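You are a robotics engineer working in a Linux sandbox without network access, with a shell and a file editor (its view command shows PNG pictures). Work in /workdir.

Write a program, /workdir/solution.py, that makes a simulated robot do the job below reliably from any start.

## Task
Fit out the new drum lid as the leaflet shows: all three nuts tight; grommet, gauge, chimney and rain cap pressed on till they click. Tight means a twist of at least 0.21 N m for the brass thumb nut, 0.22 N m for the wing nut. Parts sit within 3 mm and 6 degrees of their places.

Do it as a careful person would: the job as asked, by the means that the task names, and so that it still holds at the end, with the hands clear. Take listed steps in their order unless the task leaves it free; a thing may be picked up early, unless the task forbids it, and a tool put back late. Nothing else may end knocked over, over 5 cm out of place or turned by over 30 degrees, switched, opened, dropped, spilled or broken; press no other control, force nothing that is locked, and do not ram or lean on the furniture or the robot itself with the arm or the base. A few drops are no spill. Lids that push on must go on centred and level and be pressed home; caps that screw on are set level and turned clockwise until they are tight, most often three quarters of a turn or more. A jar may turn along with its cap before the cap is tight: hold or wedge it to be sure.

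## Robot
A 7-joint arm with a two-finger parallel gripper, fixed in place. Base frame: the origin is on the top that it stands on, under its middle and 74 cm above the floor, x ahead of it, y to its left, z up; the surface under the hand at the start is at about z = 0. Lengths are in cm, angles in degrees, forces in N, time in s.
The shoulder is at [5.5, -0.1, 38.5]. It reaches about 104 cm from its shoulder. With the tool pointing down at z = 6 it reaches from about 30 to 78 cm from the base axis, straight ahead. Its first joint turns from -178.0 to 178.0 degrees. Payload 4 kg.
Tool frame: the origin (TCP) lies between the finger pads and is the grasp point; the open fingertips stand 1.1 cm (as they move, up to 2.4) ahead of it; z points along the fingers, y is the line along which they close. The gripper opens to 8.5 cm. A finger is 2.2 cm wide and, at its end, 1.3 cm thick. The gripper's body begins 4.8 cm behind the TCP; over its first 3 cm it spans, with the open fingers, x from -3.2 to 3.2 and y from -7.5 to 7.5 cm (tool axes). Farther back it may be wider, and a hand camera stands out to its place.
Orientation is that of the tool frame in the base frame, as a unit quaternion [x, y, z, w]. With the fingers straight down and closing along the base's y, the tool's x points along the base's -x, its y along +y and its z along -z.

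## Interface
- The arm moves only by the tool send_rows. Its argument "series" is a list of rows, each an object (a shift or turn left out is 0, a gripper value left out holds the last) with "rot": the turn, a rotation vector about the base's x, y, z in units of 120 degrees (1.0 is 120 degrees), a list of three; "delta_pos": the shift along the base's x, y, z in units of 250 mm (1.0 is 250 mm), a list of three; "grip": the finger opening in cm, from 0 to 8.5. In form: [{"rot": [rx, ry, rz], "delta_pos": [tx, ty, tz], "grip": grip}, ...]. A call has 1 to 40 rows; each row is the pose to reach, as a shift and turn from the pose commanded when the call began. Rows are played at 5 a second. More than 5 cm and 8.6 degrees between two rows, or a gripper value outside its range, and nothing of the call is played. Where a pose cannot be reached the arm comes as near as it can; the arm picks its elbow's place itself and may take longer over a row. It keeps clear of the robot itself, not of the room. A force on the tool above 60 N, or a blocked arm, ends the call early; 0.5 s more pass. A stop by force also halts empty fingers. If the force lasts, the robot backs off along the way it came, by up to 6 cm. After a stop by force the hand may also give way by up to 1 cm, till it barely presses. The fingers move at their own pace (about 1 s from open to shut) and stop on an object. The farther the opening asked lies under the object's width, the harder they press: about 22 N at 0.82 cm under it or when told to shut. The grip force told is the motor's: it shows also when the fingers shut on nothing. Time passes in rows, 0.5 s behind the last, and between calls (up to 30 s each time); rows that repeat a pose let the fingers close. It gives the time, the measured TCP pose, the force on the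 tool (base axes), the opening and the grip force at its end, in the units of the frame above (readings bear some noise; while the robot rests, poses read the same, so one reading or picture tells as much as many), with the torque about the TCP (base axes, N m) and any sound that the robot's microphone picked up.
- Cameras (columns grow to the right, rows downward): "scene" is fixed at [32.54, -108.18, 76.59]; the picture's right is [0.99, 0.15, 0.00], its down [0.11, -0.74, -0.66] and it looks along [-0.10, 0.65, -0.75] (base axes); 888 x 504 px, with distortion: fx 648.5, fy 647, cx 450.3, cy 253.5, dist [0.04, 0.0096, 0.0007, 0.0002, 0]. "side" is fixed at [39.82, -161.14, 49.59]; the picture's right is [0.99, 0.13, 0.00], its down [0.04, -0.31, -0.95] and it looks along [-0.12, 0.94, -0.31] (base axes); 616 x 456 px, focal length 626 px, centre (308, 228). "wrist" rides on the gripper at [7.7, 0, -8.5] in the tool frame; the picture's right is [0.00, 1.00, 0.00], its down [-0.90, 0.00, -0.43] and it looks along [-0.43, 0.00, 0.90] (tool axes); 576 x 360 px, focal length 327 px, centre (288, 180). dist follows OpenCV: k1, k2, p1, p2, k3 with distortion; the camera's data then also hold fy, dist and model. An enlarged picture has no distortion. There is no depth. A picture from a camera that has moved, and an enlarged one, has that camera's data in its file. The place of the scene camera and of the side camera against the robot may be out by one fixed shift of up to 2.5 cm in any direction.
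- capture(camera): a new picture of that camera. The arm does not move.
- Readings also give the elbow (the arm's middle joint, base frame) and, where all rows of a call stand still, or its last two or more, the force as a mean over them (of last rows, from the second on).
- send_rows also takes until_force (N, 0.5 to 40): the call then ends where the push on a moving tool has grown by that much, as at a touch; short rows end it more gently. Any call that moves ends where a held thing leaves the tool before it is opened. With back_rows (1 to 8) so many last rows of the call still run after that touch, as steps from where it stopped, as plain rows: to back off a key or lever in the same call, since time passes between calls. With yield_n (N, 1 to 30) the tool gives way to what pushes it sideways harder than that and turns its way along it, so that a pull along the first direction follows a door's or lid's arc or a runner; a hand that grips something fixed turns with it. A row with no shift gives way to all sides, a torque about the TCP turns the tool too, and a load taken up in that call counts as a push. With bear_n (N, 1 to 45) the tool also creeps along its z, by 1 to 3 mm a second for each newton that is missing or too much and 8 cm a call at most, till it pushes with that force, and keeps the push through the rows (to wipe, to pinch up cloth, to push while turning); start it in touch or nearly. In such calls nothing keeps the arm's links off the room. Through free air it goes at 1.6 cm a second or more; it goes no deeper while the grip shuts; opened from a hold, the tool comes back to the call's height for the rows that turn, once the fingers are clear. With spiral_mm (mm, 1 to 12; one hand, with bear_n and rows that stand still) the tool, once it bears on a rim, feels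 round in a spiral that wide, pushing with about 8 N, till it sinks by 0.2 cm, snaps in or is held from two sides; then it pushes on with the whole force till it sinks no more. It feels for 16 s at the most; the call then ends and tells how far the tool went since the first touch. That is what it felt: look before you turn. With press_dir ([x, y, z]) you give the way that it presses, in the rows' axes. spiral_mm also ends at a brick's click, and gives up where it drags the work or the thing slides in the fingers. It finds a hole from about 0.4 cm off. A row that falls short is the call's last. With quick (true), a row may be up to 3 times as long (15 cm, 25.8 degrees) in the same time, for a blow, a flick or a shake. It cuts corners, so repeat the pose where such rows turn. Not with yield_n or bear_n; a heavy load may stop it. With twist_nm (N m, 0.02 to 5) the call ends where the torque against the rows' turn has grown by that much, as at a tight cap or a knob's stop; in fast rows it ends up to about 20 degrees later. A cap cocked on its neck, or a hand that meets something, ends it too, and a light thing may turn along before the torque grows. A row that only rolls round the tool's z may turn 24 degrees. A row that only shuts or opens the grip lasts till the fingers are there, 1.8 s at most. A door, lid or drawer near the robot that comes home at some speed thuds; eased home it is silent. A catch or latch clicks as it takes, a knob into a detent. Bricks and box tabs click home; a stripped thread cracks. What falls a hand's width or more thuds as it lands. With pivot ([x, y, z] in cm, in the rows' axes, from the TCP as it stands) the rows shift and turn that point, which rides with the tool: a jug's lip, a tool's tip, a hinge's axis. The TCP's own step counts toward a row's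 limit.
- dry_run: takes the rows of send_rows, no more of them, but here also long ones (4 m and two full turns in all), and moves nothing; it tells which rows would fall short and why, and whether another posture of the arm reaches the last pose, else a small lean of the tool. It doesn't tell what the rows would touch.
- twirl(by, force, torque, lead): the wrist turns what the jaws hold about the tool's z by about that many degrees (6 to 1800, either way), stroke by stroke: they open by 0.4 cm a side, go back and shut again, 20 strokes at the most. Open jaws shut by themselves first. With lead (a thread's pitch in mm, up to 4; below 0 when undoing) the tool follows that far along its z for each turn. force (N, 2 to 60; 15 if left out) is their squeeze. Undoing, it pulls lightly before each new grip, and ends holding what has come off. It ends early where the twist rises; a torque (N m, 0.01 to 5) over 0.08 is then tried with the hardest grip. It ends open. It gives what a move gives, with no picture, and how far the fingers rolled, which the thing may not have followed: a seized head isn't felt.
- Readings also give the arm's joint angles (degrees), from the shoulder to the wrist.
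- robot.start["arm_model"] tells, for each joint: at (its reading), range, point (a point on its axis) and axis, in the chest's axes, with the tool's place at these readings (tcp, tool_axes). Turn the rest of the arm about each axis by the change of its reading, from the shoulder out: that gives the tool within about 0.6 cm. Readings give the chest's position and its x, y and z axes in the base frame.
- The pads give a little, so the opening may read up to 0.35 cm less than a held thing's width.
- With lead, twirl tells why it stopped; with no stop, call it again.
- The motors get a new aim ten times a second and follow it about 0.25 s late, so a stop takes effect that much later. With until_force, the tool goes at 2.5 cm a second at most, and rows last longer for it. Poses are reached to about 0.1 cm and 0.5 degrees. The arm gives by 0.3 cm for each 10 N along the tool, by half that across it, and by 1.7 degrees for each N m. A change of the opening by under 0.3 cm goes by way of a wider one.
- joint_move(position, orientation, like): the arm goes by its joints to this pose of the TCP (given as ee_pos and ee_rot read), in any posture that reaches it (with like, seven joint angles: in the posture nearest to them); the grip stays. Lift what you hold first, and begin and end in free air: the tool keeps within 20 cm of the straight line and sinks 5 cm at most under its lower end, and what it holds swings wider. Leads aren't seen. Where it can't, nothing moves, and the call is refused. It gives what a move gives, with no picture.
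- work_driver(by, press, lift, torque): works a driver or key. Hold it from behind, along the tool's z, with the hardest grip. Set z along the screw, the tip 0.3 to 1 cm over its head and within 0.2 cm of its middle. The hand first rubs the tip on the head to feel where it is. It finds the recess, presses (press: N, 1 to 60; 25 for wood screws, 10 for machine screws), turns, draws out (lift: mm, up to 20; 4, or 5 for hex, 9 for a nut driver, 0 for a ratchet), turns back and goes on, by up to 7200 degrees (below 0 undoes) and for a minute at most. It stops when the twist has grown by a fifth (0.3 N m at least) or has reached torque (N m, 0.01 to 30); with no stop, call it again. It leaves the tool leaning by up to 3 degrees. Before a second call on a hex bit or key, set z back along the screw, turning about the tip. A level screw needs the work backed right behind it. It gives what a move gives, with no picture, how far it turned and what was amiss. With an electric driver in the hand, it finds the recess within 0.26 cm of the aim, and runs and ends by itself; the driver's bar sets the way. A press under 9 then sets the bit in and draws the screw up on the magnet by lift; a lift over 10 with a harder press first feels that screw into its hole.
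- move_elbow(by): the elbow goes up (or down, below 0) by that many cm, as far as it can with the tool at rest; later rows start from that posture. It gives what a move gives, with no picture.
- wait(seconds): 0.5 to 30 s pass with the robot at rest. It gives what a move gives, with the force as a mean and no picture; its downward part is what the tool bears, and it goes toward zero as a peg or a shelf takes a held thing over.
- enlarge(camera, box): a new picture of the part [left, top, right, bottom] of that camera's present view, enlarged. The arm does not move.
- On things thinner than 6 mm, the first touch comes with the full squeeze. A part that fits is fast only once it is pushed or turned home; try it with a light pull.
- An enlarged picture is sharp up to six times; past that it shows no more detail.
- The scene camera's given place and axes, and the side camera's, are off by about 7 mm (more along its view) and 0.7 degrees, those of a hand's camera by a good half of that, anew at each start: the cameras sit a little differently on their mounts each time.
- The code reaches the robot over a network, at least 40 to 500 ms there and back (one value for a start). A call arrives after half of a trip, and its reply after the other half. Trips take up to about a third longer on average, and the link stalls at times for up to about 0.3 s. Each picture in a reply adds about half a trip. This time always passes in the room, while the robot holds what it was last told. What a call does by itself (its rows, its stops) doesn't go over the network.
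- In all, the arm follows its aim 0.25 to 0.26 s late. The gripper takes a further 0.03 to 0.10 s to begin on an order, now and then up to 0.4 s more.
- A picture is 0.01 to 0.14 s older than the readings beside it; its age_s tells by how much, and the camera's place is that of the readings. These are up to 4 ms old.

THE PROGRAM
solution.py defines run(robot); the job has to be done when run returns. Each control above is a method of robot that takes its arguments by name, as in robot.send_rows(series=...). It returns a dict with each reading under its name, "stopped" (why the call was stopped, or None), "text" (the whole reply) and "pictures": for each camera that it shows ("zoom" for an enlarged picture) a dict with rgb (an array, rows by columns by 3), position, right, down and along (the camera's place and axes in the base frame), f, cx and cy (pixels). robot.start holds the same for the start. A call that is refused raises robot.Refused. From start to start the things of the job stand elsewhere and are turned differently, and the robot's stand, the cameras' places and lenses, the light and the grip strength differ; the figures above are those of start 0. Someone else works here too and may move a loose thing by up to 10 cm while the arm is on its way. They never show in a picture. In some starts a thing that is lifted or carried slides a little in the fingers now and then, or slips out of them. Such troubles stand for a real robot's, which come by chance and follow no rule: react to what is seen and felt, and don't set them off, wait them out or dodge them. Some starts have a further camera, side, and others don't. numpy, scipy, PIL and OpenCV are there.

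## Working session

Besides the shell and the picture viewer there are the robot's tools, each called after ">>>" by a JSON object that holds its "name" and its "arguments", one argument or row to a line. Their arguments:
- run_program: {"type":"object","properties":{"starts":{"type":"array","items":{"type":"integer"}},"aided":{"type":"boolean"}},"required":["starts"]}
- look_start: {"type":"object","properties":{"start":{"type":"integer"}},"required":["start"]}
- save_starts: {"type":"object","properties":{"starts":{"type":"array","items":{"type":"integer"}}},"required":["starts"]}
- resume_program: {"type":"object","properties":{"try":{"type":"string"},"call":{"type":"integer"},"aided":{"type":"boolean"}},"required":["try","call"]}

Start 0 reads:
t: 0.0
ee_pos: [14.85, -43.51, 32.09]
ee_rot: [0.0, 1.0, 0.0, 0.0]
ft_force: [-0.4, 0.9, -0.9]
wrist_torque: [0.02, 0.03, -0.02]
grip_width: 8.52
finger_force: 0.2
joint angles: [-75.9, 22.8, 3.9, 94.1, -1.7, 63.1, -99.7]
elbow: [9.3, -16.05, 77.32]
chest position: [-0.01, 0.02, 38.46]
chest axes: [[1.0, 0.0, 0.0], [0.0, 1.0, 0.0], [0.0, 0.0, 1.0]]
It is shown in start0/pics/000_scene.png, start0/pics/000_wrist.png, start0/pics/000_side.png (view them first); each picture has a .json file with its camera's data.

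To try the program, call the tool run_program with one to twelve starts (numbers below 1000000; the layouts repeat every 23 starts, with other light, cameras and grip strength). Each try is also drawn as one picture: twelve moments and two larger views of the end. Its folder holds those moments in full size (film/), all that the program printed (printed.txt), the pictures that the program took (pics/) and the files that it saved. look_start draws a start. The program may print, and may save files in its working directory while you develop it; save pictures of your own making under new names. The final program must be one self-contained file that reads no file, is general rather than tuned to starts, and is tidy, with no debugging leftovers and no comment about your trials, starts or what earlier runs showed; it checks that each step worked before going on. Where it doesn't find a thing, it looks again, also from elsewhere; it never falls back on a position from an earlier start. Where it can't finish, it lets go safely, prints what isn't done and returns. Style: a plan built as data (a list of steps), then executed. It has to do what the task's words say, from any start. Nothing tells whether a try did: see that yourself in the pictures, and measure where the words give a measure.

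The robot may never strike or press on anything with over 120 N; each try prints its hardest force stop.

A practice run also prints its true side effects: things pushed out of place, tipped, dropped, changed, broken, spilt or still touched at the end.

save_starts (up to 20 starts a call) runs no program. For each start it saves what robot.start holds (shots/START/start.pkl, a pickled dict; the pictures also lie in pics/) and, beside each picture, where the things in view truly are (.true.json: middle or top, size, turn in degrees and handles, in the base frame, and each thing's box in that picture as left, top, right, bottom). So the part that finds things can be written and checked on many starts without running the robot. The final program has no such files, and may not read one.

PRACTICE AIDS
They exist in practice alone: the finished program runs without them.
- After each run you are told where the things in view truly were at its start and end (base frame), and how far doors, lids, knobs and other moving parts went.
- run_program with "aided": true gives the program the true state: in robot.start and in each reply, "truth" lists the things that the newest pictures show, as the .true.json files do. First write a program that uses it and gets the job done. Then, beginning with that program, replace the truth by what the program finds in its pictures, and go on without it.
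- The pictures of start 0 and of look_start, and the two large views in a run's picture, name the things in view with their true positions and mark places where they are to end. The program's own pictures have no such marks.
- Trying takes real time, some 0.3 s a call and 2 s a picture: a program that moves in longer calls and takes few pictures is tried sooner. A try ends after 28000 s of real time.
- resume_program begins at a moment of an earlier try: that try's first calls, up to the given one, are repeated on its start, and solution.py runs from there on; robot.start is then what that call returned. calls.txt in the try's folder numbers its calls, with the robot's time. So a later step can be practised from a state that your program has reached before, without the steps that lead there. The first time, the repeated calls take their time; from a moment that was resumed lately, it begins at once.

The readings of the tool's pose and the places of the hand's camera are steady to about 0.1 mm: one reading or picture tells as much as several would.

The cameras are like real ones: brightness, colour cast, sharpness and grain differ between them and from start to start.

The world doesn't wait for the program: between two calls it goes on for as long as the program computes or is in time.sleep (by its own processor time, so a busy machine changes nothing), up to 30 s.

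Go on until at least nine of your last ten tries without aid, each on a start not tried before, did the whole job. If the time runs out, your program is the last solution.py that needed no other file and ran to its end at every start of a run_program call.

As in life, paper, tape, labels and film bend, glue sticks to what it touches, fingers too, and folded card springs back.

```bash
cd /workdir; ls -laR . | head -50; cat start0/pics/*.json; nproc; free -g; python3 -c "import cv2, scipy, numpy; print(cv2.__version__, scipy.__version__, numpy.__version__)"
```

```text
.:
total 16
drwxr-xr-x  4 agent agent 4096 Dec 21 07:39 .
drwxr-xr-x 22 root  root  4096 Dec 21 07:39 ..
drwxr-xr-x  2 agent agent 4096 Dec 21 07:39 pics
drwxr-xr-x  3 agent agent 4096 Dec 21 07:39 start0

./pics:
total 8
drwxr-xr-x 2 agent agent 4096 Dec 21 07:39 .
drwxr-xr-x 4 agent agent 4096 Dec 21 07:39 ..

./start0:
total 12
drwxr-xr-x 3 agent agent 4096 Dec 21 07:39 .
drwxr-xr-x 4 agent agent 4096 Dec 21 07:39 ..
drwxr-xr-x 2 agent agent 4096 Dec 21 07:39 pics

./start0/pics:
total 1356
drwxr-xr-x 2 agent agent   4096 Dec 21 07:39 .
drwxr-xr-x 3 agent agent   4096 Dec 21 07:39 ..
-rw-r--r-- 1 agent agent    271 Jan  1  1970 000_scene.json
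-rw-r--r-- 1 agent agent 646897 Jan  1  1970 000_scene.png
-rw-r--r-- 1 agent agent    195 Jan  1  1970 000_side.json
-rw-r--r-- 1 agent agent 427100 Jan  1  1970 000_side.png
-rw-r--r-- 1 agent agent    188 Jan  1  1970 000_wrist.json
-rw-r--r-- 1 agent agent 290442 Jan  1  1970 000_wrist.png
{"position": [32.54, -108.18, 76.59], "right": [0.9889, 0.1488, 0.0], "down": [0.1115, -0.7412, -0.6619], "along": [-0.0985, 0.6546, -0.7496], "f": 648.5, "cx": 450.3, "cy": 253.5, "fy": 647.0, "dist": [0.04, 0.0096, 0.0007, 0.0002, 0], "model": "radial", "age_s": 0.033}{"position": [39.82, -161.14, 49.59], "right": [0.9921, 0.1257, 0.0], "down": [0.0392, -0.3091, -0.9502], "along": [-0.1194, 0.9427, -0.3115], "f": 626.4, "cx": 308.0, "cy": 228.0, "age_s": 0.03}{"position": [7.23, -43.49, 40.4], "right": [0.0004, 1.0, -0.0009], "down": [0.9027, 0.0, 0.4303], "along": [0.4303, -0.001, -0.9027], "f": 326.9, "cx": 288.0, "cy": 180.0, "age_s": 0.016}2
               total        used        free      shared  buff/cache   available
Mem:               3           0           3           0           0           3
Swap:              0           0           0
4.12.0 1.16.1 2.3.5
```

View /workdir/start0/pics/000_scene.png

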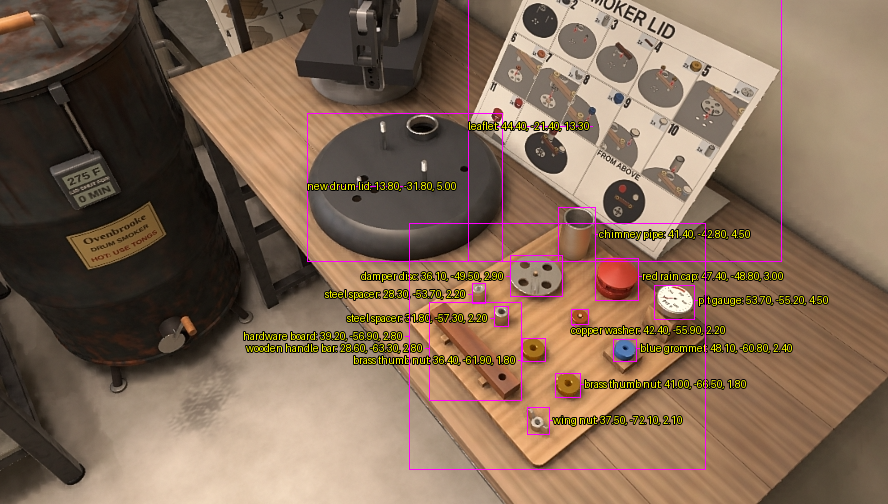

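View /workdir/start0/pics/000_wrist.png

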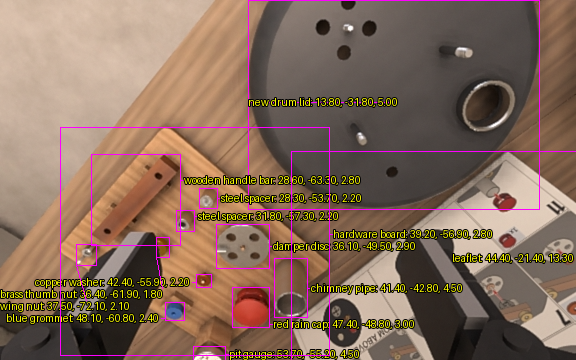

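View /workdir/start0/pics/000_side.png

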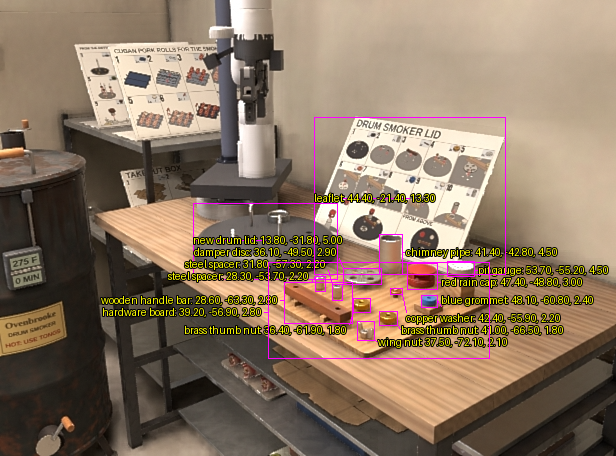

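```bash
cd /workdir; cat > solution.py <<'EOF'
import numpy as np, pickle
from PIL import Image
def run(robot):
    s=robot.start
    for k,v in s.items():
        if k!='pictures': print(k, v)
    print(dir(robot))
    for box in ([470,0,790,260],[500,0,650,100],[600,20,790,150],[470,80,630,200],[580,120,740,260],[300,100,520,270],[410,200,710,470]):
        r=robot.enlarge(camera='scene',box=box)
        print(r['text'], {k:(v if k!='rgb' else v.shape) for k,v in r['pictures']['zoom'].items()})
    for box in ([310,110,510,270],):
        r=robot.enlarge(camera='side',box=box)
EOF
```

```text
(no output)
```

>>> {"name": "run_program", "arguments": {
  "starts": [0],
  "aided": true
}}

```text
start 0: the program ran to its end; ended at 1 s after 8 calls; force stops 0; side effects: none; picture: runs/001_start0/film.png
truly, at the start (base frame, cm): new drum lid middle [13.8, -31.8, 5.0], turned -46.0 degrees; steel spacer middle [28.3, -53.7, 2.2], turned -45.0 degrees; steel spacer middle [31.8, -57.3, 2.2], turned -45.0 degrees; wooden handle bar middle [28.6, -63.3, 2.8], turned -45.0 degrees; damper disc middle [36.1, -49.5, 2.9], turned -45.0 degrees; copper washer middle [42.4, -55.9, 2.2], turned -45.0 degrees; brass thumb nut middle [36.4, -61.9, 1.8], turned -45.0 degrees; brass thumb nut middle [41.0, -66.5, 1.8], turned -45.0 degrees; wing nut middle [37.5, -72.1, 2.1], turned -45.0 degrees; chimney pipe middle [41.4, -42.8, 4.5], turned -45.0 degrees; red rain cap middle [47.4, -48.8, 3.0], turned -45.0 degrees; blue grommet middle [48.1, -60.8, 2.4], turned -45.0 degrees; pit gauge middle [53.7, -55.2, 4.5], turned -45.0 degrees; hardware board middle [39.2, -56.9, 2.8], turned -45.0 degrees; leaflet middle [44.4, -21.4, 13.3], turned -41.0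 degrees
truly, at the end (base frame, cm): new drum lid middle [13.8, -31.8, 5.0], turned -46.0 degrees; steel spacer middle [28.3, -53.7, 2.2], turned -45.0 degrees; steel spacer middle [31.8, -57.3, 2.2], turned -45.0 degrees; wooden handle bar middle [28.6, -63.3, 2.8], turned -45.0 degrees; damper disc middle [36.1, -49.5, 2.9], turned -45.0 degrees; copper washer middle [42.4, -55.9, 2.2], turned -45.0 degrees; brass thumb nut middle [36.4, -61.9, 1.8], turned -45.0 degrees; brass thumb nut middle [41.0, -66.5, 1.8], turned -45.0 degrees; wing nut middle [37.5, -72.1, 2.1], turned -45.0 degrees; chimney pipe middle [41.4, -42.8, 4.5], turned -45.0 degrees; red rain cap middle [47.4, -48.8, 3.0], turned -45.0 degrees; blue grommet middle [48.1, -60.8, 2.4], turned -45.0 degrees; pit gauge middle [53.7, -55.2, 4.5], turned -45.0 degrees; hardware board middle [39.2, -56.9, 2.8], turned -45.0 degrees; leaflet middle [44.4, -21.4, 13.3], turned -41.0 degrees
_', '__firstlineno__', '__format__', '__ge__', '__getattr__', '__getattribute__', '__getstate__', '__gt__', '__hash__', '__init__', '__init_subclass__', '__le__', '__lt__', '__module__', '__ne__', '__new__', '__reduce__', '__reduce_ex__', '__repr__', '__setattr__', '__sizeof__', '__static_attributes__', '__str__', '__subclasshook__', '__weakref__', '_answer', '_n', 'start']
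1.95 times; it has an f, cx and cy of its own {'position': array([  32.54, -108.18,   76.59]), 'right': array([0.9889, 0.1488, 0.    ]), 'down': array([ 0.1115, -0.7412, -0.6619]), 'along': array([-0.0985,  0.6546, -0.7496]), 'f': 1262.7, 'cx': 98.0, 'cy': 492.0, 'age_s': 0.033, 'rgb': (505, 888, 3)}
5.06 times; it has an f, cx and cy of its own {'position': array([  32.54, -108.18,   76.59]), 'right': array([0.9889, 0.1488, 0.    ]), 'down': array([ 0.1115, -0.7412, -0.6619]), 'along': array([-0.0985,  0.6546, -0.7496]), 'f': 3284.4, 'cx': -183.7, 'cy': 1279.4, 'age_s': 0.037, 'rgb': (505, 888, 3)}
3.89 times; it has an f, cx and cy of its own {'position': array([  32.54, -108.18,   76.59]), 'right': array([0.9889, 0.1488, 0.    ]), 'down': array([ 0.1115, -0.7412, -0.6619]), 'along': array([-0.0985,  0.6546, -0.7496]), 'f': 2519.9, 'cx': -496.6, 'cy': 903.3, 'age_s': 0.027, 'rgb': (505, 888, 3)}
4.21 times; it has an f, cx and cy of its own {'position': array([  32.54, -108.18,   76.59]), 'right': array([0.9889, 0.1488, 0.    ]), 'down': array([ 0.1115, -0.7412, -0.6619]), 'along': array([-0.0985,  0.6546, -0.7496]), 'f': 2728.3, 'cx': 25.9, 'cy': 729.7, 'age_s': 0.018, 'rgb': (505, 888, 3)}
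3.61 times; it has an f, cx and cy of its own {'position': array([  32.54, -108.18,   76.59]), 'right': array([0.9889, 0.1488, 0.    ]), 'down': array([ 0.1115, -0.7412, -0.6619]), 'along': array([-0.0985,  0.6546, -0.7496]), 'f': 2339.9, 'cx': -307.6, 'cy': 481.2, 'age_s': 0.031, 'rgb': (505, 888, 3)}
2.97 times; it has an f, cx and cy of its own {'position': array([  32.54, -108.18,   76.59]), 'right': array([0.9889, 0.1488, 0.    ]), 'down': array([ 0.1115, -0.7412, -0.6619]), 'along': array([-0.0985,  0.6546, -0.7496]), 'f': 1924.0, 'cx': 563.0, 'cy': 455.5, 'age_s': 0.045, 'rgb': (505, 888, 3)}
1.87 times; it has an f, cx and cy of its own {'position': array([  32.54, -108.18,   76.59]), 'right': array([0.9889, 0.1488, 0.    ]), 'down': array([ 0.1115, -0.7412, -0.6619]), 'along': array([-0.0985,  0.6546, -0.7496]), 'f': 1214.7, 'cx': 240.1, 'cy': 100.3, 'age_s': 0.025, 'rgb': (505, 888, 3)}
```

>>> {"name": "save_starts", "arguments": {
  "starts": [0,1,2,3,4,5,6,7,8,9,10,11]
}}

```text
shots/0: start.pkl, pics/000_scene.true.json, pics/000_wrist.true.json, pics/000_side.true.json
shots/1: start.pkl, pics/000_scene.true.json, pics/000_wrist.true.json, pics/000_side.true.json
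shots/2: start.pkl, pics/000_scene.true.json, pics/000_wrist.true.json, pics/000_side.true.json
shots/3: start.pkl, pics/000_scene.true.json, pics/000_wrist.true.json, pics/000_side.true.json
shots/4: start.pkl, pics/000_scene.true.json, pics/000_wrist.true.json, pics/000_side.true.json
shots/5: start.pkl, pics/000_scene.true.json, pics/000_wrist.true.json, pics/000_side.true.json
shots/6: start.pkl, pics/000_scene.true.json, pics/000_wrist.true.json, pics/000_side.true.json
shots/7: start.pkl, pics/000_scene.true.json, pics/000_wrist.true.json, pics/000_side.true.json
shots/8: start.pkl, pics/000_scene.true.json, pics/000_wrist.true.json, pics/000_side.true.json
shots/9: start.pkl, pics/000_scene.true.json, pics/000_wrist.true.json, pics/000_side.true.json
start 10: the simulator could not run this start; take another
shots/11: start.pkl, pics/000_scene.true.json, pics/000_wrist.true.json, pics/000_side.true.json
```

```bash
cd /workdir; ls -R runs shots/0 shots/1; cat runs/001_start0/printed.txt | cut -c1-3000; cat runs/001_start0/calls.txt; cat shots/0/pics/000_scene.true.json
```

```text
runs:
001_start0

runs/001_start0:
calls.txt
film
film.png
pics
printed.txt
solution.py

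runs/001_start0/film:
00_0s.png
01_0s.png
02_0s.png
03_0s.png
04_0s.png
05_0s.png
06_1s.png
07_1s.png
08_1s.png
09_1s.png
10_1s.png
11_1s.png

runs/001_start0/pics:
000_scene.json
000_scene.png
000_side.json
000_side.png
000_wrist.json
000_wrist.png
001_zoom.json
001_zoom.png
002_zoom.json
002_zoom.png
003_zoom.json
003_zoom.png
004_zoom.json
004_zoom.png
005_zoom.json
005_zoom.png
006_zoom.json
006_zoom.png
007_zoom.json
007_zoom.png
008_zoom.json
008_zoom.png

shots/0:
pics
start.pkl

shots/0/pics:
000_scene.json
000_scene.png
000_scene.true.json
000_side.json
000_side.png
000_side.true.json
000_wrist.json
000_wrist.png
000_wrist.true.json

shots/1:
pics
start.pkl

shots/1/pics:
000_scene.json
000_scene.png
000_scene.true.json
000_side.json
000_side.png
000_side.true.json
000_wrist.json
000_wrist.png
000_wrist.true.json
stopped None
text t: 0.0
ee_pos: [14.85, -43.51, 32.09]
ee_rot: [0.0, 1.0, 0.0, 0.0]
ft_force: [-0.4, 0.9, -0.9]
wrist_torque: [0.02, 0.03, -0.02]
grip_width: 8.52
finger_force: 0.2
joint angles: [-75.9, 22.8, 3.9, 94.1, -1.7, 63.1, -99.7]
elbow: [9.3, -16.05, 77.32]
chest position: [-0.01, 0.02, 38.46]
chest axes: [[1.0, 0.0, 0.0], [0.0, 1.0, 0.0], [0.0, 0.0, 1.0]]
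t 0.0
ee_pos [14.85, -43.51, 32.09]
ee_rot [0.0, 1.0, 0.0, 0.0]
ft_force [-0.4, 0.9, -0.9]
wrist_torque [0.02, 0.03, -0.02]
grip_width 8.52
finger_force 0.2
joint angles [-75.9, 22.8, 3.9, 94.1, -1.7, 63.1, -99.7]
elbow [9.3, -16.05, 77.32]
chest position [-0.01, 0.02, 38.46]
chest axes [[1.0, 0.0, 0.0], [0.0, 1.0, 0.0], [0.0, 0.0, 1.0]]
truth [{'name': 'new drum lid', 'centre': [13.8, -31.8, 5.0], 'size': [32.0, 32.0, 9.9], 'yaw': -46.0, 'tilt': 0, 'foot_top_z': [0.0, 9.9]}, {'name': 'steel spacer', 'centre': [28.3, -53.7, 2.2], 'size': [1.8, 1.8, 2.4], 'yaw': -45.0, 'tilt': 0, 'foot_top_z': [1.0, 3.4]}, {'name': 'steel spacer', 'centre': [31.8, -57.3, 2.2], 'size': [1.8, 1.8, 2.4], 'yaw': -45.0, 'tilt': 0, 'foot_top_z': [1.0, 3.4]}, {'name': 'wooden handle bar', 'centre': [28.6, -63.3, 2.8], 'size': [15.6, 2.6, 1.6], 'yaw': -45.0, 'tilt': 0, 'foot_top_z': [2.0, 3.6]}, {'name': 'damper disc', 'centre': [36.1, -49.5, 2.9], 'size': [7.4, 7.4, 1.3], 'yaw': -45.0, 'tilt': 0, 'foot_top_z': [2.2, 3.5]}, {'name': 'copper washer', 'centre': [42.4, -55.9, 2.2], 'size': [2.2, 2.2, 0.4], 'yaw': -45.0, 'tilt': 0, 'foot_top_z': [2.0, 2.4]}, {'name': 'brass thumb nut', 'centre': [36.4, -61.9, 1.8], 'size': [2.9, 2.9, 1.5], 'yaw': -45.0, 'tilt': 0, 'foot_top_z': [1.0, 2.5]}, {'name': 'brass thumb nut', 'centre': [41.0, -66.5, 1.8], 'size': [2.9, 2.9, 1.5], 'yaw': -45.0, 'tilt': 0, 'foot_top_z': [1.0, 2.5]}, {'name': 'wing nut', 'centre': [37.5, -72.1, 2.1], 'size': [3.8, 1.5, 2.2], 'yaw': -45.0, 'tilt': 0, 'foot_top_z': [1.0, 3.2]}, {'name': 'chimney pipe', 'centre': [41.4, -42.8, 4.5], 'size': [4.4, 4.4, 7.0], 'yaw': -45.0, 'tilt': 0, 'foot_top_z': [1.0, 8.0]}, {'name': 'red rain cap', 'centre': [47.4, -48.8, 3.0], 'size': [5.6, 5.6, 4.0], 'yaw': -45.0, 'tilt': 0, 'foot_top_z': [1.0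, 5.0]}, {'name': 'blue grommet', 'centre': [48.1, -60.8, 2.4], 'size': [2.6, 2.6, 2.0], 'yaw': -45.0, 'tilt': 0, 'foot_top_z': [1.4, 3.4]}, {'name': 'pit gauge', 'centre': [53.7, -55.2, 4.5], 'size': [4.7, 4.7, 6.1], 'yaw': -45.0, 'tilt': 0, 'foot_top_z': [1.4, 7.5]}, {'name': 'hardware board', 'centre': [39.2, -56.9, 2.8], 'size': [27.0, 31.0, 5.6], 'yaw': -45.0, 'tilt': 0, 'foot_top_z': [0.0, 5.6]}, {'name': 'leaflet', 'centre': [44.4, -21.4, 13.3], 'size': [42.0, 19.3, 26.5], 'yaw': -41.0, 'tilt': 0, 'foot_top_z': [0.0, 26.5]}]
arm_model {'at': [-75.94, 22.81, 3.87, 94.1, -1.69, 63.13, -99.73], 'range': [[-175.0, 175.0], [-126.0, 126.0], [-175.0, 175.0], [2.0, 145.0], [-175.0, 175.0], [-117.0, 117.0], [-175.0, 175.0]], 'point': [[6.0, 0.0, -12.83], [5.48, -0.13, 0.0], [6.84, -8.2, 19.4], [9.45, -15.99, 38.77], [13.22, -34.2, 29.34], [14.83, -43.52, 24.56], [14.85, -43.52, 7.81]], 'axis': [[0.0, 0.0, 1.0], [0.9701, 0.2429, 0.0], [-0.0942, 0.3761, -0.9218], [0.983, 0.1819, -0.0262], [-0.1507, 0.8793, 0.4517], [0.9856, 0.1689, 0.0001], [-0.0001, 0.0002, 1.0]], 'slides': [False, False, False, False, False, False, False], 'tcp': [14.85, -43.52, -6.39], 'tool_axes': [[-1.0, 0.0001, -0.0001], [0.0001, 1.0, -0.0002], [0.0001, -0.0002, -1.0]]}
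['Refused', '__class__', '__delattr__', '__dict__', '__dir__', '__doc__', '__eq__', '__firstlineno__', '__format__', '__ge__', '__getattr__', '__getattribute__', '__getstate__', '__gt__', '__hash__', '__init__', '__init_subclass__', '__le__', '__lt__', '__module__', '__ne__', '__new__', '__reduce__', '__reduce_ex__', '__repr__', '__setattr__', '__sizeof__', '__static_attributes__', '__str__', '__subclasshook__', '__weakref__', '_answer', '_n', 'start']
1.95 times; it has an f, cx and cy of its own {'position': array([  32.54, -108.18,   76.59]), 'right': array([0.9889, 0.1488, 0.    ]), 'down': array([ 0.1115, -0.7412, -0.6619]), 'along': array([-0.0985,  0.6546, -0.7496]), 'f': 1262.7, 'cx': 98.0, 'cy': 492.0, 'age_s': 0.033, 'rgb': (505, 888, 3)}
5.06 times; it has an f, cx and cy of its own {'position': array([  32.54, -108.18,   76.59]), 'right': array([0.9889, 0.1488, 0.    ]), 'down': array([ 0.1115, -0.7412, -0.6619]), 'along': array([-0.0985,  0.6546, -0.7496]), 'f': 3284.4, 'cx': -183.7, 'cy': 1279.4, 'age_s': 0.037, 'rgb': (505, 888, 3)}
3.89 times; it has an f, cx and cy of its own {'position': array([  32.54, -108.18,   76.59]), 'right': array([0.9889, 0.1488, 0.    ]), 'down': array([ 0.1115, -0.7412, -0.6619]), 'along': array([-0.0985,  0.6546, -0.7496]), 'f': 2519.9, 'cx': -496.6, 'cy': 903.3, 'age_s': 0.027, 'rgb': (505, 888, 3)}
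4.21 times; it has an f, cx and cy of its own {'position': array([  32.54, -108.18,   76.59]), 'right': array([0.9889, 0.1488, 0.    ]), 'down': array([ 0.1115, -0.7412, -0.6619]), 'along': array([-0.0985,  0.6546, -0.7496]), 'f': 2728.3, 'cx': 25.9, 'cy': 729.7, 'age_s': 0.018, 'rgb': (505, 888, 3)}
3.61 times; it has an f, cx and cy of its own {'position': array([  32.54, -108.18,   76.59]), 'right': array([0.9889, 0.1488, 0.    ]), 'down': array([ 0.1115, -0.7412, -0.6619]), 'along': array([-0.0985,  0.6546, -0.7496]), 'f': 2339.9, 'cx': -307.6, 'cy': 481.2, 'age_s': 0.031, 'rgb': (505, 888, 3)}
2.97 times; it has an f, cx and cy of its own {'position': array([  32.54, -108.18,   76.59]), 'right': array([0.9889, 0.1488, 0.    ]), 'down': array([ 0.1115, -0.7412, -0.6619]), 'along': array([-0.0985,  0.6546, -0.7496]), 'f': 1924.0, 'cx': 563.0, 'cy': 455.5, 'age_s': 0.045, 'rgb': (505, 888, 3)}
1.87 times; it has an f, cx and cy of its own {'position': array([  32.54, -108.18,   76.59]), 'right': array([0.9889, 0.1488, 0.    ]), 'down': array([ 0.1115, -0.7412, -0.6619]), 'along': array([-0.0985,  0.6546, -0.7496]), 'f': 1214.7, 'cx': 240.1, 'cy': 100.3, 'age_s': 0.025, 'rgb': (505, 888, 3)}
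1 0.1 s enlarge
2 0.3 s enlarge
3 0.5 s enlarge
4 0.7 s enlarge
5 0.8 s enlarge
6 1.0 s enlarge
7 1.2 s enlarge
8 1.4 s enlarge
{"time_s": 0.0, "things": [{"name": "new drum lid", "centre": [13.8, -31.8, 5.0], "size": [32.0, 32.0, 9.9], "yaw": -46.0, "tilt": 0, "foot_top_z": [0.0, 9.9], "box": [307, 113, 502, 261]}, {"name": "steel spacer", "centre": [28.3, -53.7, 2.2], "size": [1.8, 1.8, 2.4], "yaw": -45.0, "tilt": 0, "foot_top_z": [1.0, 3.4], "box": [472, 283, 485, 303]}, {"name": "steel spacer", "centre": [31.8, -57.3, 2.2], "size": [1.8, 1.8, 2.4], "yaw": -45.0, "tilt": 0, "foot_top_z": [1.0, 3.4], "box": [494, 306, 508, 326]}, {"name": "wooden handle bar", "centre": [28.6, -63.3, 2.8], "size": [15.6, 2.6, 1.6], "yaw": -45.0, "tilt": 0, "foot_top_z": [2.0, 3.6], "box": [429, 302, 521, 400]}, {"name": "damper disc", "centre": [36.1, -49.5, 2.9], "size": [7.4, 7.4, 1.3], "yaw": -45.0, "tilt": 0, "foot_top_z": [2.2, 3.5], "box": [510, 255, 562, 296]}, {"name": "copper washer", "centre": [42.4, -55.9, 2.2], "size": [2.2, 2.2, 0.4], "yaw": -45.0, "tilt": 0, "foot_top_z": [2.0, 2.4], "box": [571, 309, 588, 324]}, {"name": "brass thumb nut", "centre": [36.4, -61.9, 1.8], "size": [2.9, 2.9, 1.5], "yaw": -45.0, "tilt": 0, "foot_top_z": [1.0, 2.5], "box": [522, 338, 545, 361]}, {"name": "brass thumb nut", "centre": [41.0, -66.5, 1.8], "size": [2.9, 2.9, 1.5], "yaw": -45.0, "tilt": 0, "foot_top_z": [1.0, 2.5], "box": [555, 373, 580, 397]}, {"name": "wing nut", "centre": [37.5, -72.1, 2.1], "size": [3.8, 1.5, 2.2], "yaw": -45.0, "tilt": 0, "foot_top_z": [1.0, 3.2], "box": [527, 407, 549, 434]}, {"name": "chimney pipe", "centre": [41.4, -42.8, 4.5], "size": [4.4, 4.4, 7.0], "yaw": -45.0, "tilt": 0, "foot_top_z": [1.0, 8.0], "box": [558, 207, 595, 261]}, {"name": "red rain cap", "centre":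 [47.4, -48.8, 3.0], "size": [5.6, 5.6, 4.0], "yaw": -45.0, "tilt": 0, "foot_top_z": [1.0, 5.0], "box": [595, 258, 638, 300]}, {"name": "blue grommet", "centre": [48.1, -60.8, 2.4], "size": [2.6, 2.6, 2.0], "yaw": -45.0, "tilt": 0, "foot_top_z": [1.4, 3.4], "box": [613, 339, 636, 361]}, {"name": "pit gauge", "centre": [53.7, -55.2, 4.5], "size": [4.7, 4.7, 6.1], "yaw": -45.0, "tilt": 0, "foot_top_z": [1.4, 7.5], "box": [654, 285, 694, 319]}, {"name": "hardware board", "centre": [39.2, -56.9, 2.8], "size": [27.0, 31.0, 5.6], "yaw": -45.0, "tilt": 0, "foot_top_z": [0.0, 5.6], "box": [409, 223, 705, 469]}, {"name": "leaflet", "centre": [44.4, -21.4, 13.3], "size": [42.0, 19.3, 26.5], "yaw": -41.0, "tilt": 0, "foot_top_z": [0.0, 26.5], "box": [468, -3, 781, 261]}]}
```

View /workdir/runs/001_start0/pics/001_zoom.png

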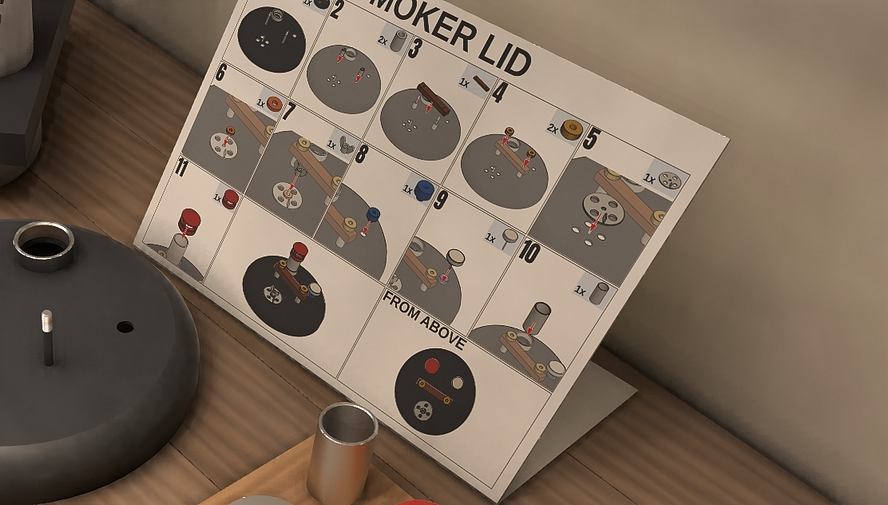

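View /workdir/runs/001_start0/pics/008_zoom.png

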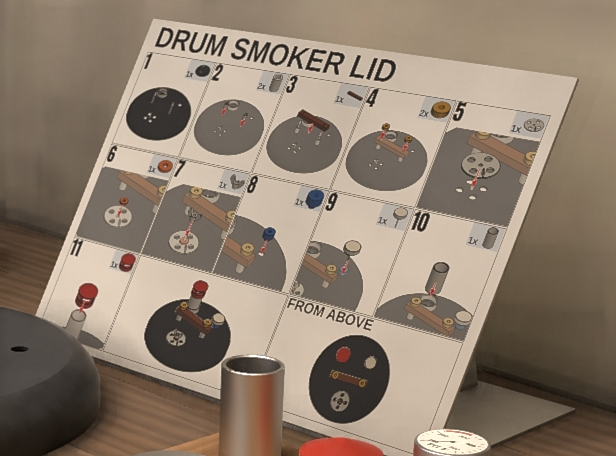

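View /workdir/runs/001_start0/pics/003_zoom.png

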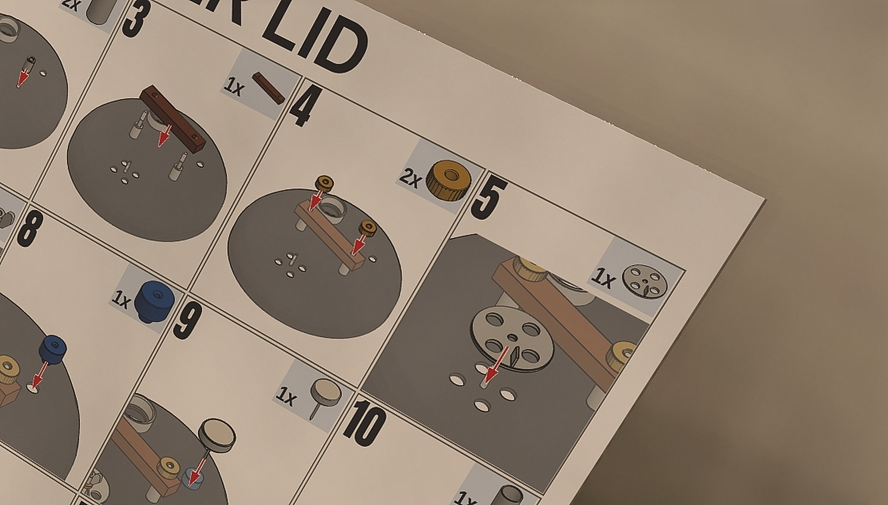

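View /workdir/runs/001_start0/pics/004_zoom.png

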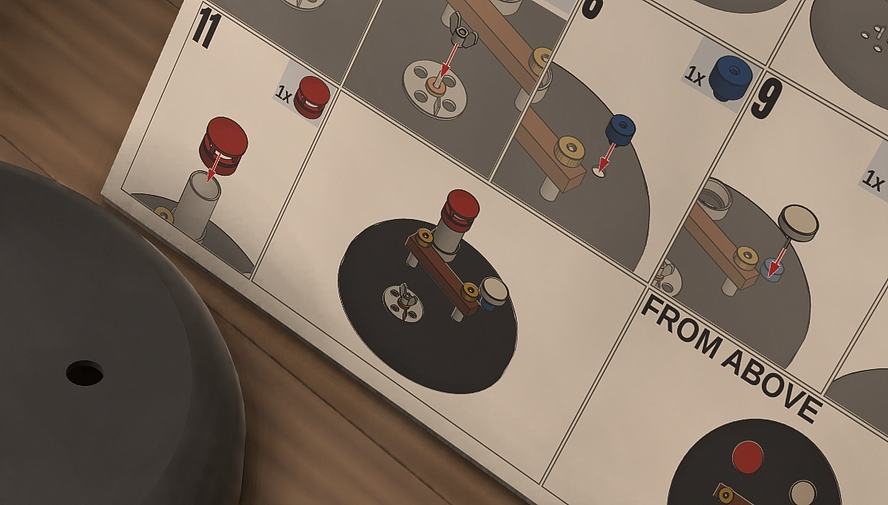

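View /workdir/runs/001_start0/pics/005_zoom.png

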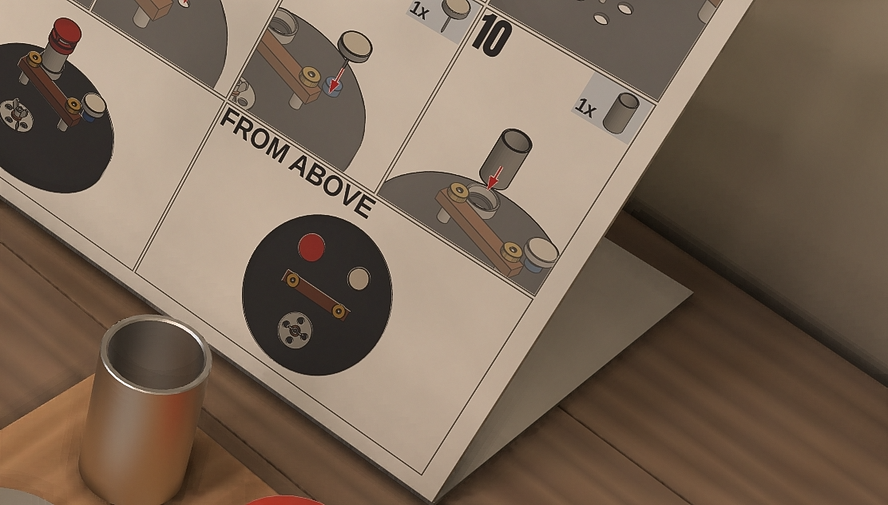

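View /workdir/runs/001_start0/pics/006_zoom.png

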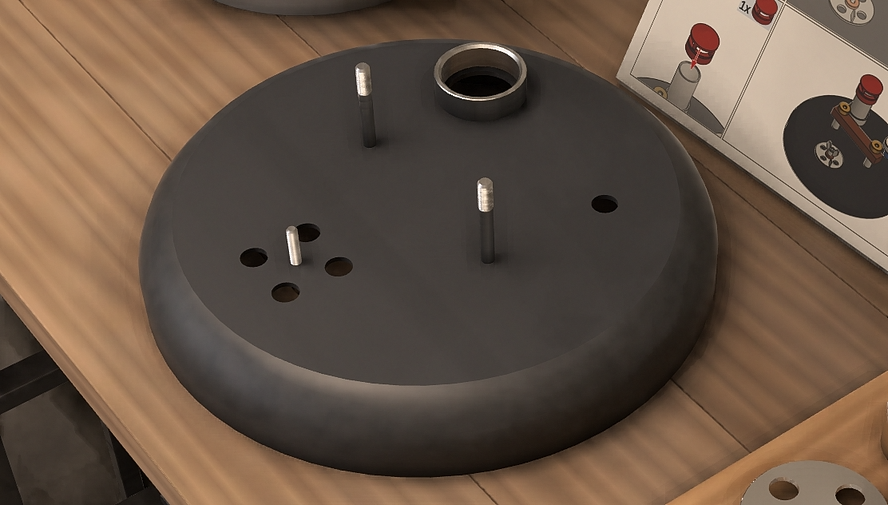

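View /workdir/runs/001_start0/pics/007_zoom.png

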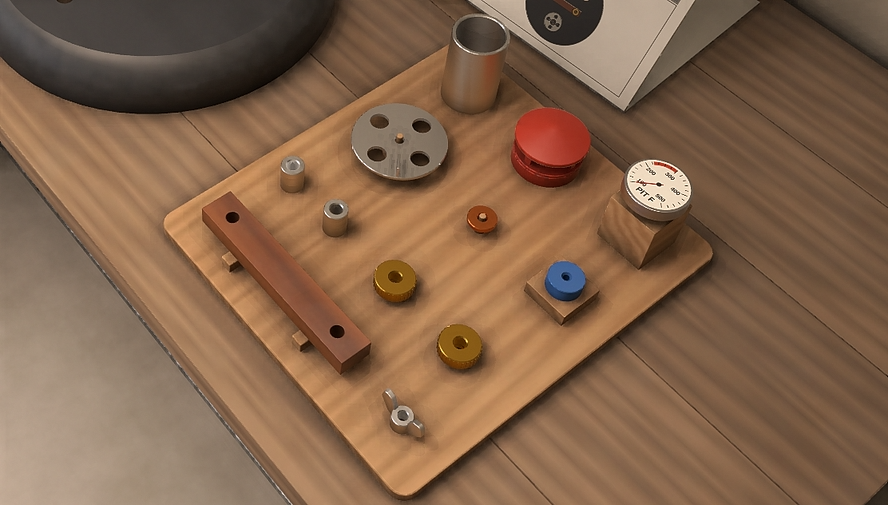

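```bash
cd /workdir; cat > /tmp/a.py <<'EOF'
import json,glob,pickle,numpy as np
from PIL import Image
ims=[];ws=[]
for s in [0,1,2,3,4,5,6,7,8,9,11]:
    st=pickle.load(open(f'shots/{s}/start.pkl','rb'))
    T=json.load(open(f'shots/{s}/pics/000_scene.true.json'))['things']
    print(s, st['ee_pos'], st['ee_rot'], st['joint angles'], list(st['pictures']), st['pictures']['scene']['position'], st['pictures']['scene']['f'], st['pictures']['scene']['rgb'].shape, st['pictures']['wrist']['f'],st['pictures']['wrist']['rgb'].shape, st['chest position'])
    b=[t for t in T if t['name']=='hardware board'][0]
    a=np.radians(b['yaw']);R=np.array([[np.cos(a),np.sin(a)],[-np.sin(a),np.cos(a)]])
    for t in T:
        if s<4 or t['name'] in('new drum lid','hardware board','leaflet'):
          print('   ',t['name'],t['centre'],t['size'],t['yaw'],t['foot_top_z'],np.round(R@(np.array(t['centre'][:2])-b['centre'][:2]),1))
    ims.append(Image.fromarray(st['pictures']['scene']['rgb']).resize((666,378)))
    ws.append(Image.fromarray(st['pictures']['wrist']['rgb']))
M=Image.new('RGB',(666*3,378*4))
for i,im in enumerate(ims): M.paste(im,(666*(i%3),378*(i//3)))
M.save('/tmp/m.png')
M=Image.new('RGB',(576*3,360*4))
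for i,im in enumerate(ws): M.paste(im,(576*(i%3),360*(i//3)))
M.save('/tmp/w.png')
EOF
python3 /tmp/a.py
```

```text
0 [14.85, -43.51, 32.09] [0.0, 1.0, 0.0, 0.0] [-75.9, 22.8, 3.9, 94.1, -1.7, 63.1, -99.7] ['scene', 'wrist', 'side'] [  32.54 -108.18   76.59] 648.5 (504, 888, 3) 326.9 (360, 576, 3) [-0.01, 0.02, 38.46]
    new drum lid [13.8, -31.8, 5.0] [32.0, 32.0, 9.9] -46.0 [0.0, 9.9] [-35.7  -0.2]
    steel spacer [28.3, -53.7, 2.2] [1.8, 1.8, 2.4] -45.0 [1.0, 3.4] [-10.   -5.4]
    steel spacer [31.8, -57.3, 2.2] [1.8, 1.8, 2.4] -45.0 [1.0, 3.4] [-4.9 -5.5]
    wooden handle bar [28.6, -63.3, 2.8] [15.6, 2.6, 1.6] -45.0 [2.0, 3.6] [ -3. -12.]
    damper disc [36.1, -49.5, 2.9] [7.4, 7.4, 1.3] -45.0 [2.2, 3.5] [-7.4  3. ]
    copper washer [42.4, -55.9, 2.2] [2.2, 2.2, 0.4] -45.0 [2.0, 2.4] [1.6 3. ]
    brass thumb nut [36.4, -61.9, 1.8] [2.9, 2.9, 1.5] -45.0 [1.0, 2.5] [ 1.6 -5.5]
    brass thumb nut [41.0, -66.5, 1.8] [2.9, 2.9, 1.5] -45.0 [1.0, 2.5] [ 8.1 -5.5]
    wing nut [37.5, -72.1, 2.1] [3.8, 1.5, 2.2] -45.0 [1.0, 3.2] [  9.5 -12. ]
    chimney pipe [41.4, -42.8, 4.5] [4.4, 4.4, 7.0] -45.0 [1.0, 8.0] [-8.4 11.5]
    red rain cap [47.4, -48.8, 3.0] [5.6, 5.6, 4.0] -45.0 [1.0, 5.0] [ 0.1 11.5]
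    blue grommet [48.1, -60.8, 2.4] [2.6, 2.6, 2.0] -45.0 [1.4, 3.4] [9.1 3.5]
    pit gauge [53.7, -55.2, 4.5] [4.7, 4.7, 6.1] -45.0 [1.4, 7.5] [ 9.1 11.5]
    hardware board [39.2, -56.9, 2.8] [27.0, 31.0, 5.6] -45.0 [0.0, 5.6] [0. 0.]
    leaflet [44.4, -21.4, 13.3] [42.0, 19.3, 26.5] -41.0 [0.0, 26.5] [-21.4  28.8]
1 [4.04, -45.79, 36.87] [0.0, 1.0, 0.0, 0.0] [-89.8, 22.1, 4.2, 85.7, -1.6, 72.2, -85.9] ['scene', 'wrist', 'side'] [  35.01 -115.81   67.36] 573.2 (504, 888, 3) 326.9 (360, 576, 3) [0.0, 0.0, 38.47]Traceback (most recent call last):
  File "/tmp/a.py", line 8, in <module>
    b=[t for t in T if t['name']=='hardware board'][0]
      ~~~~~~~~~~~~~~~~~~~~~~~~~~~~~~~~~~~~~~~~~~~~~^^^
IndexError: list index out of range
```

View /tmp/m.png

```text
The path /tmp/m.png does not exist. Please provide a valid path.
```

View /tmp/w.png

```text
The path /tmp/w.png does not exist. Please provide a valid path.
```

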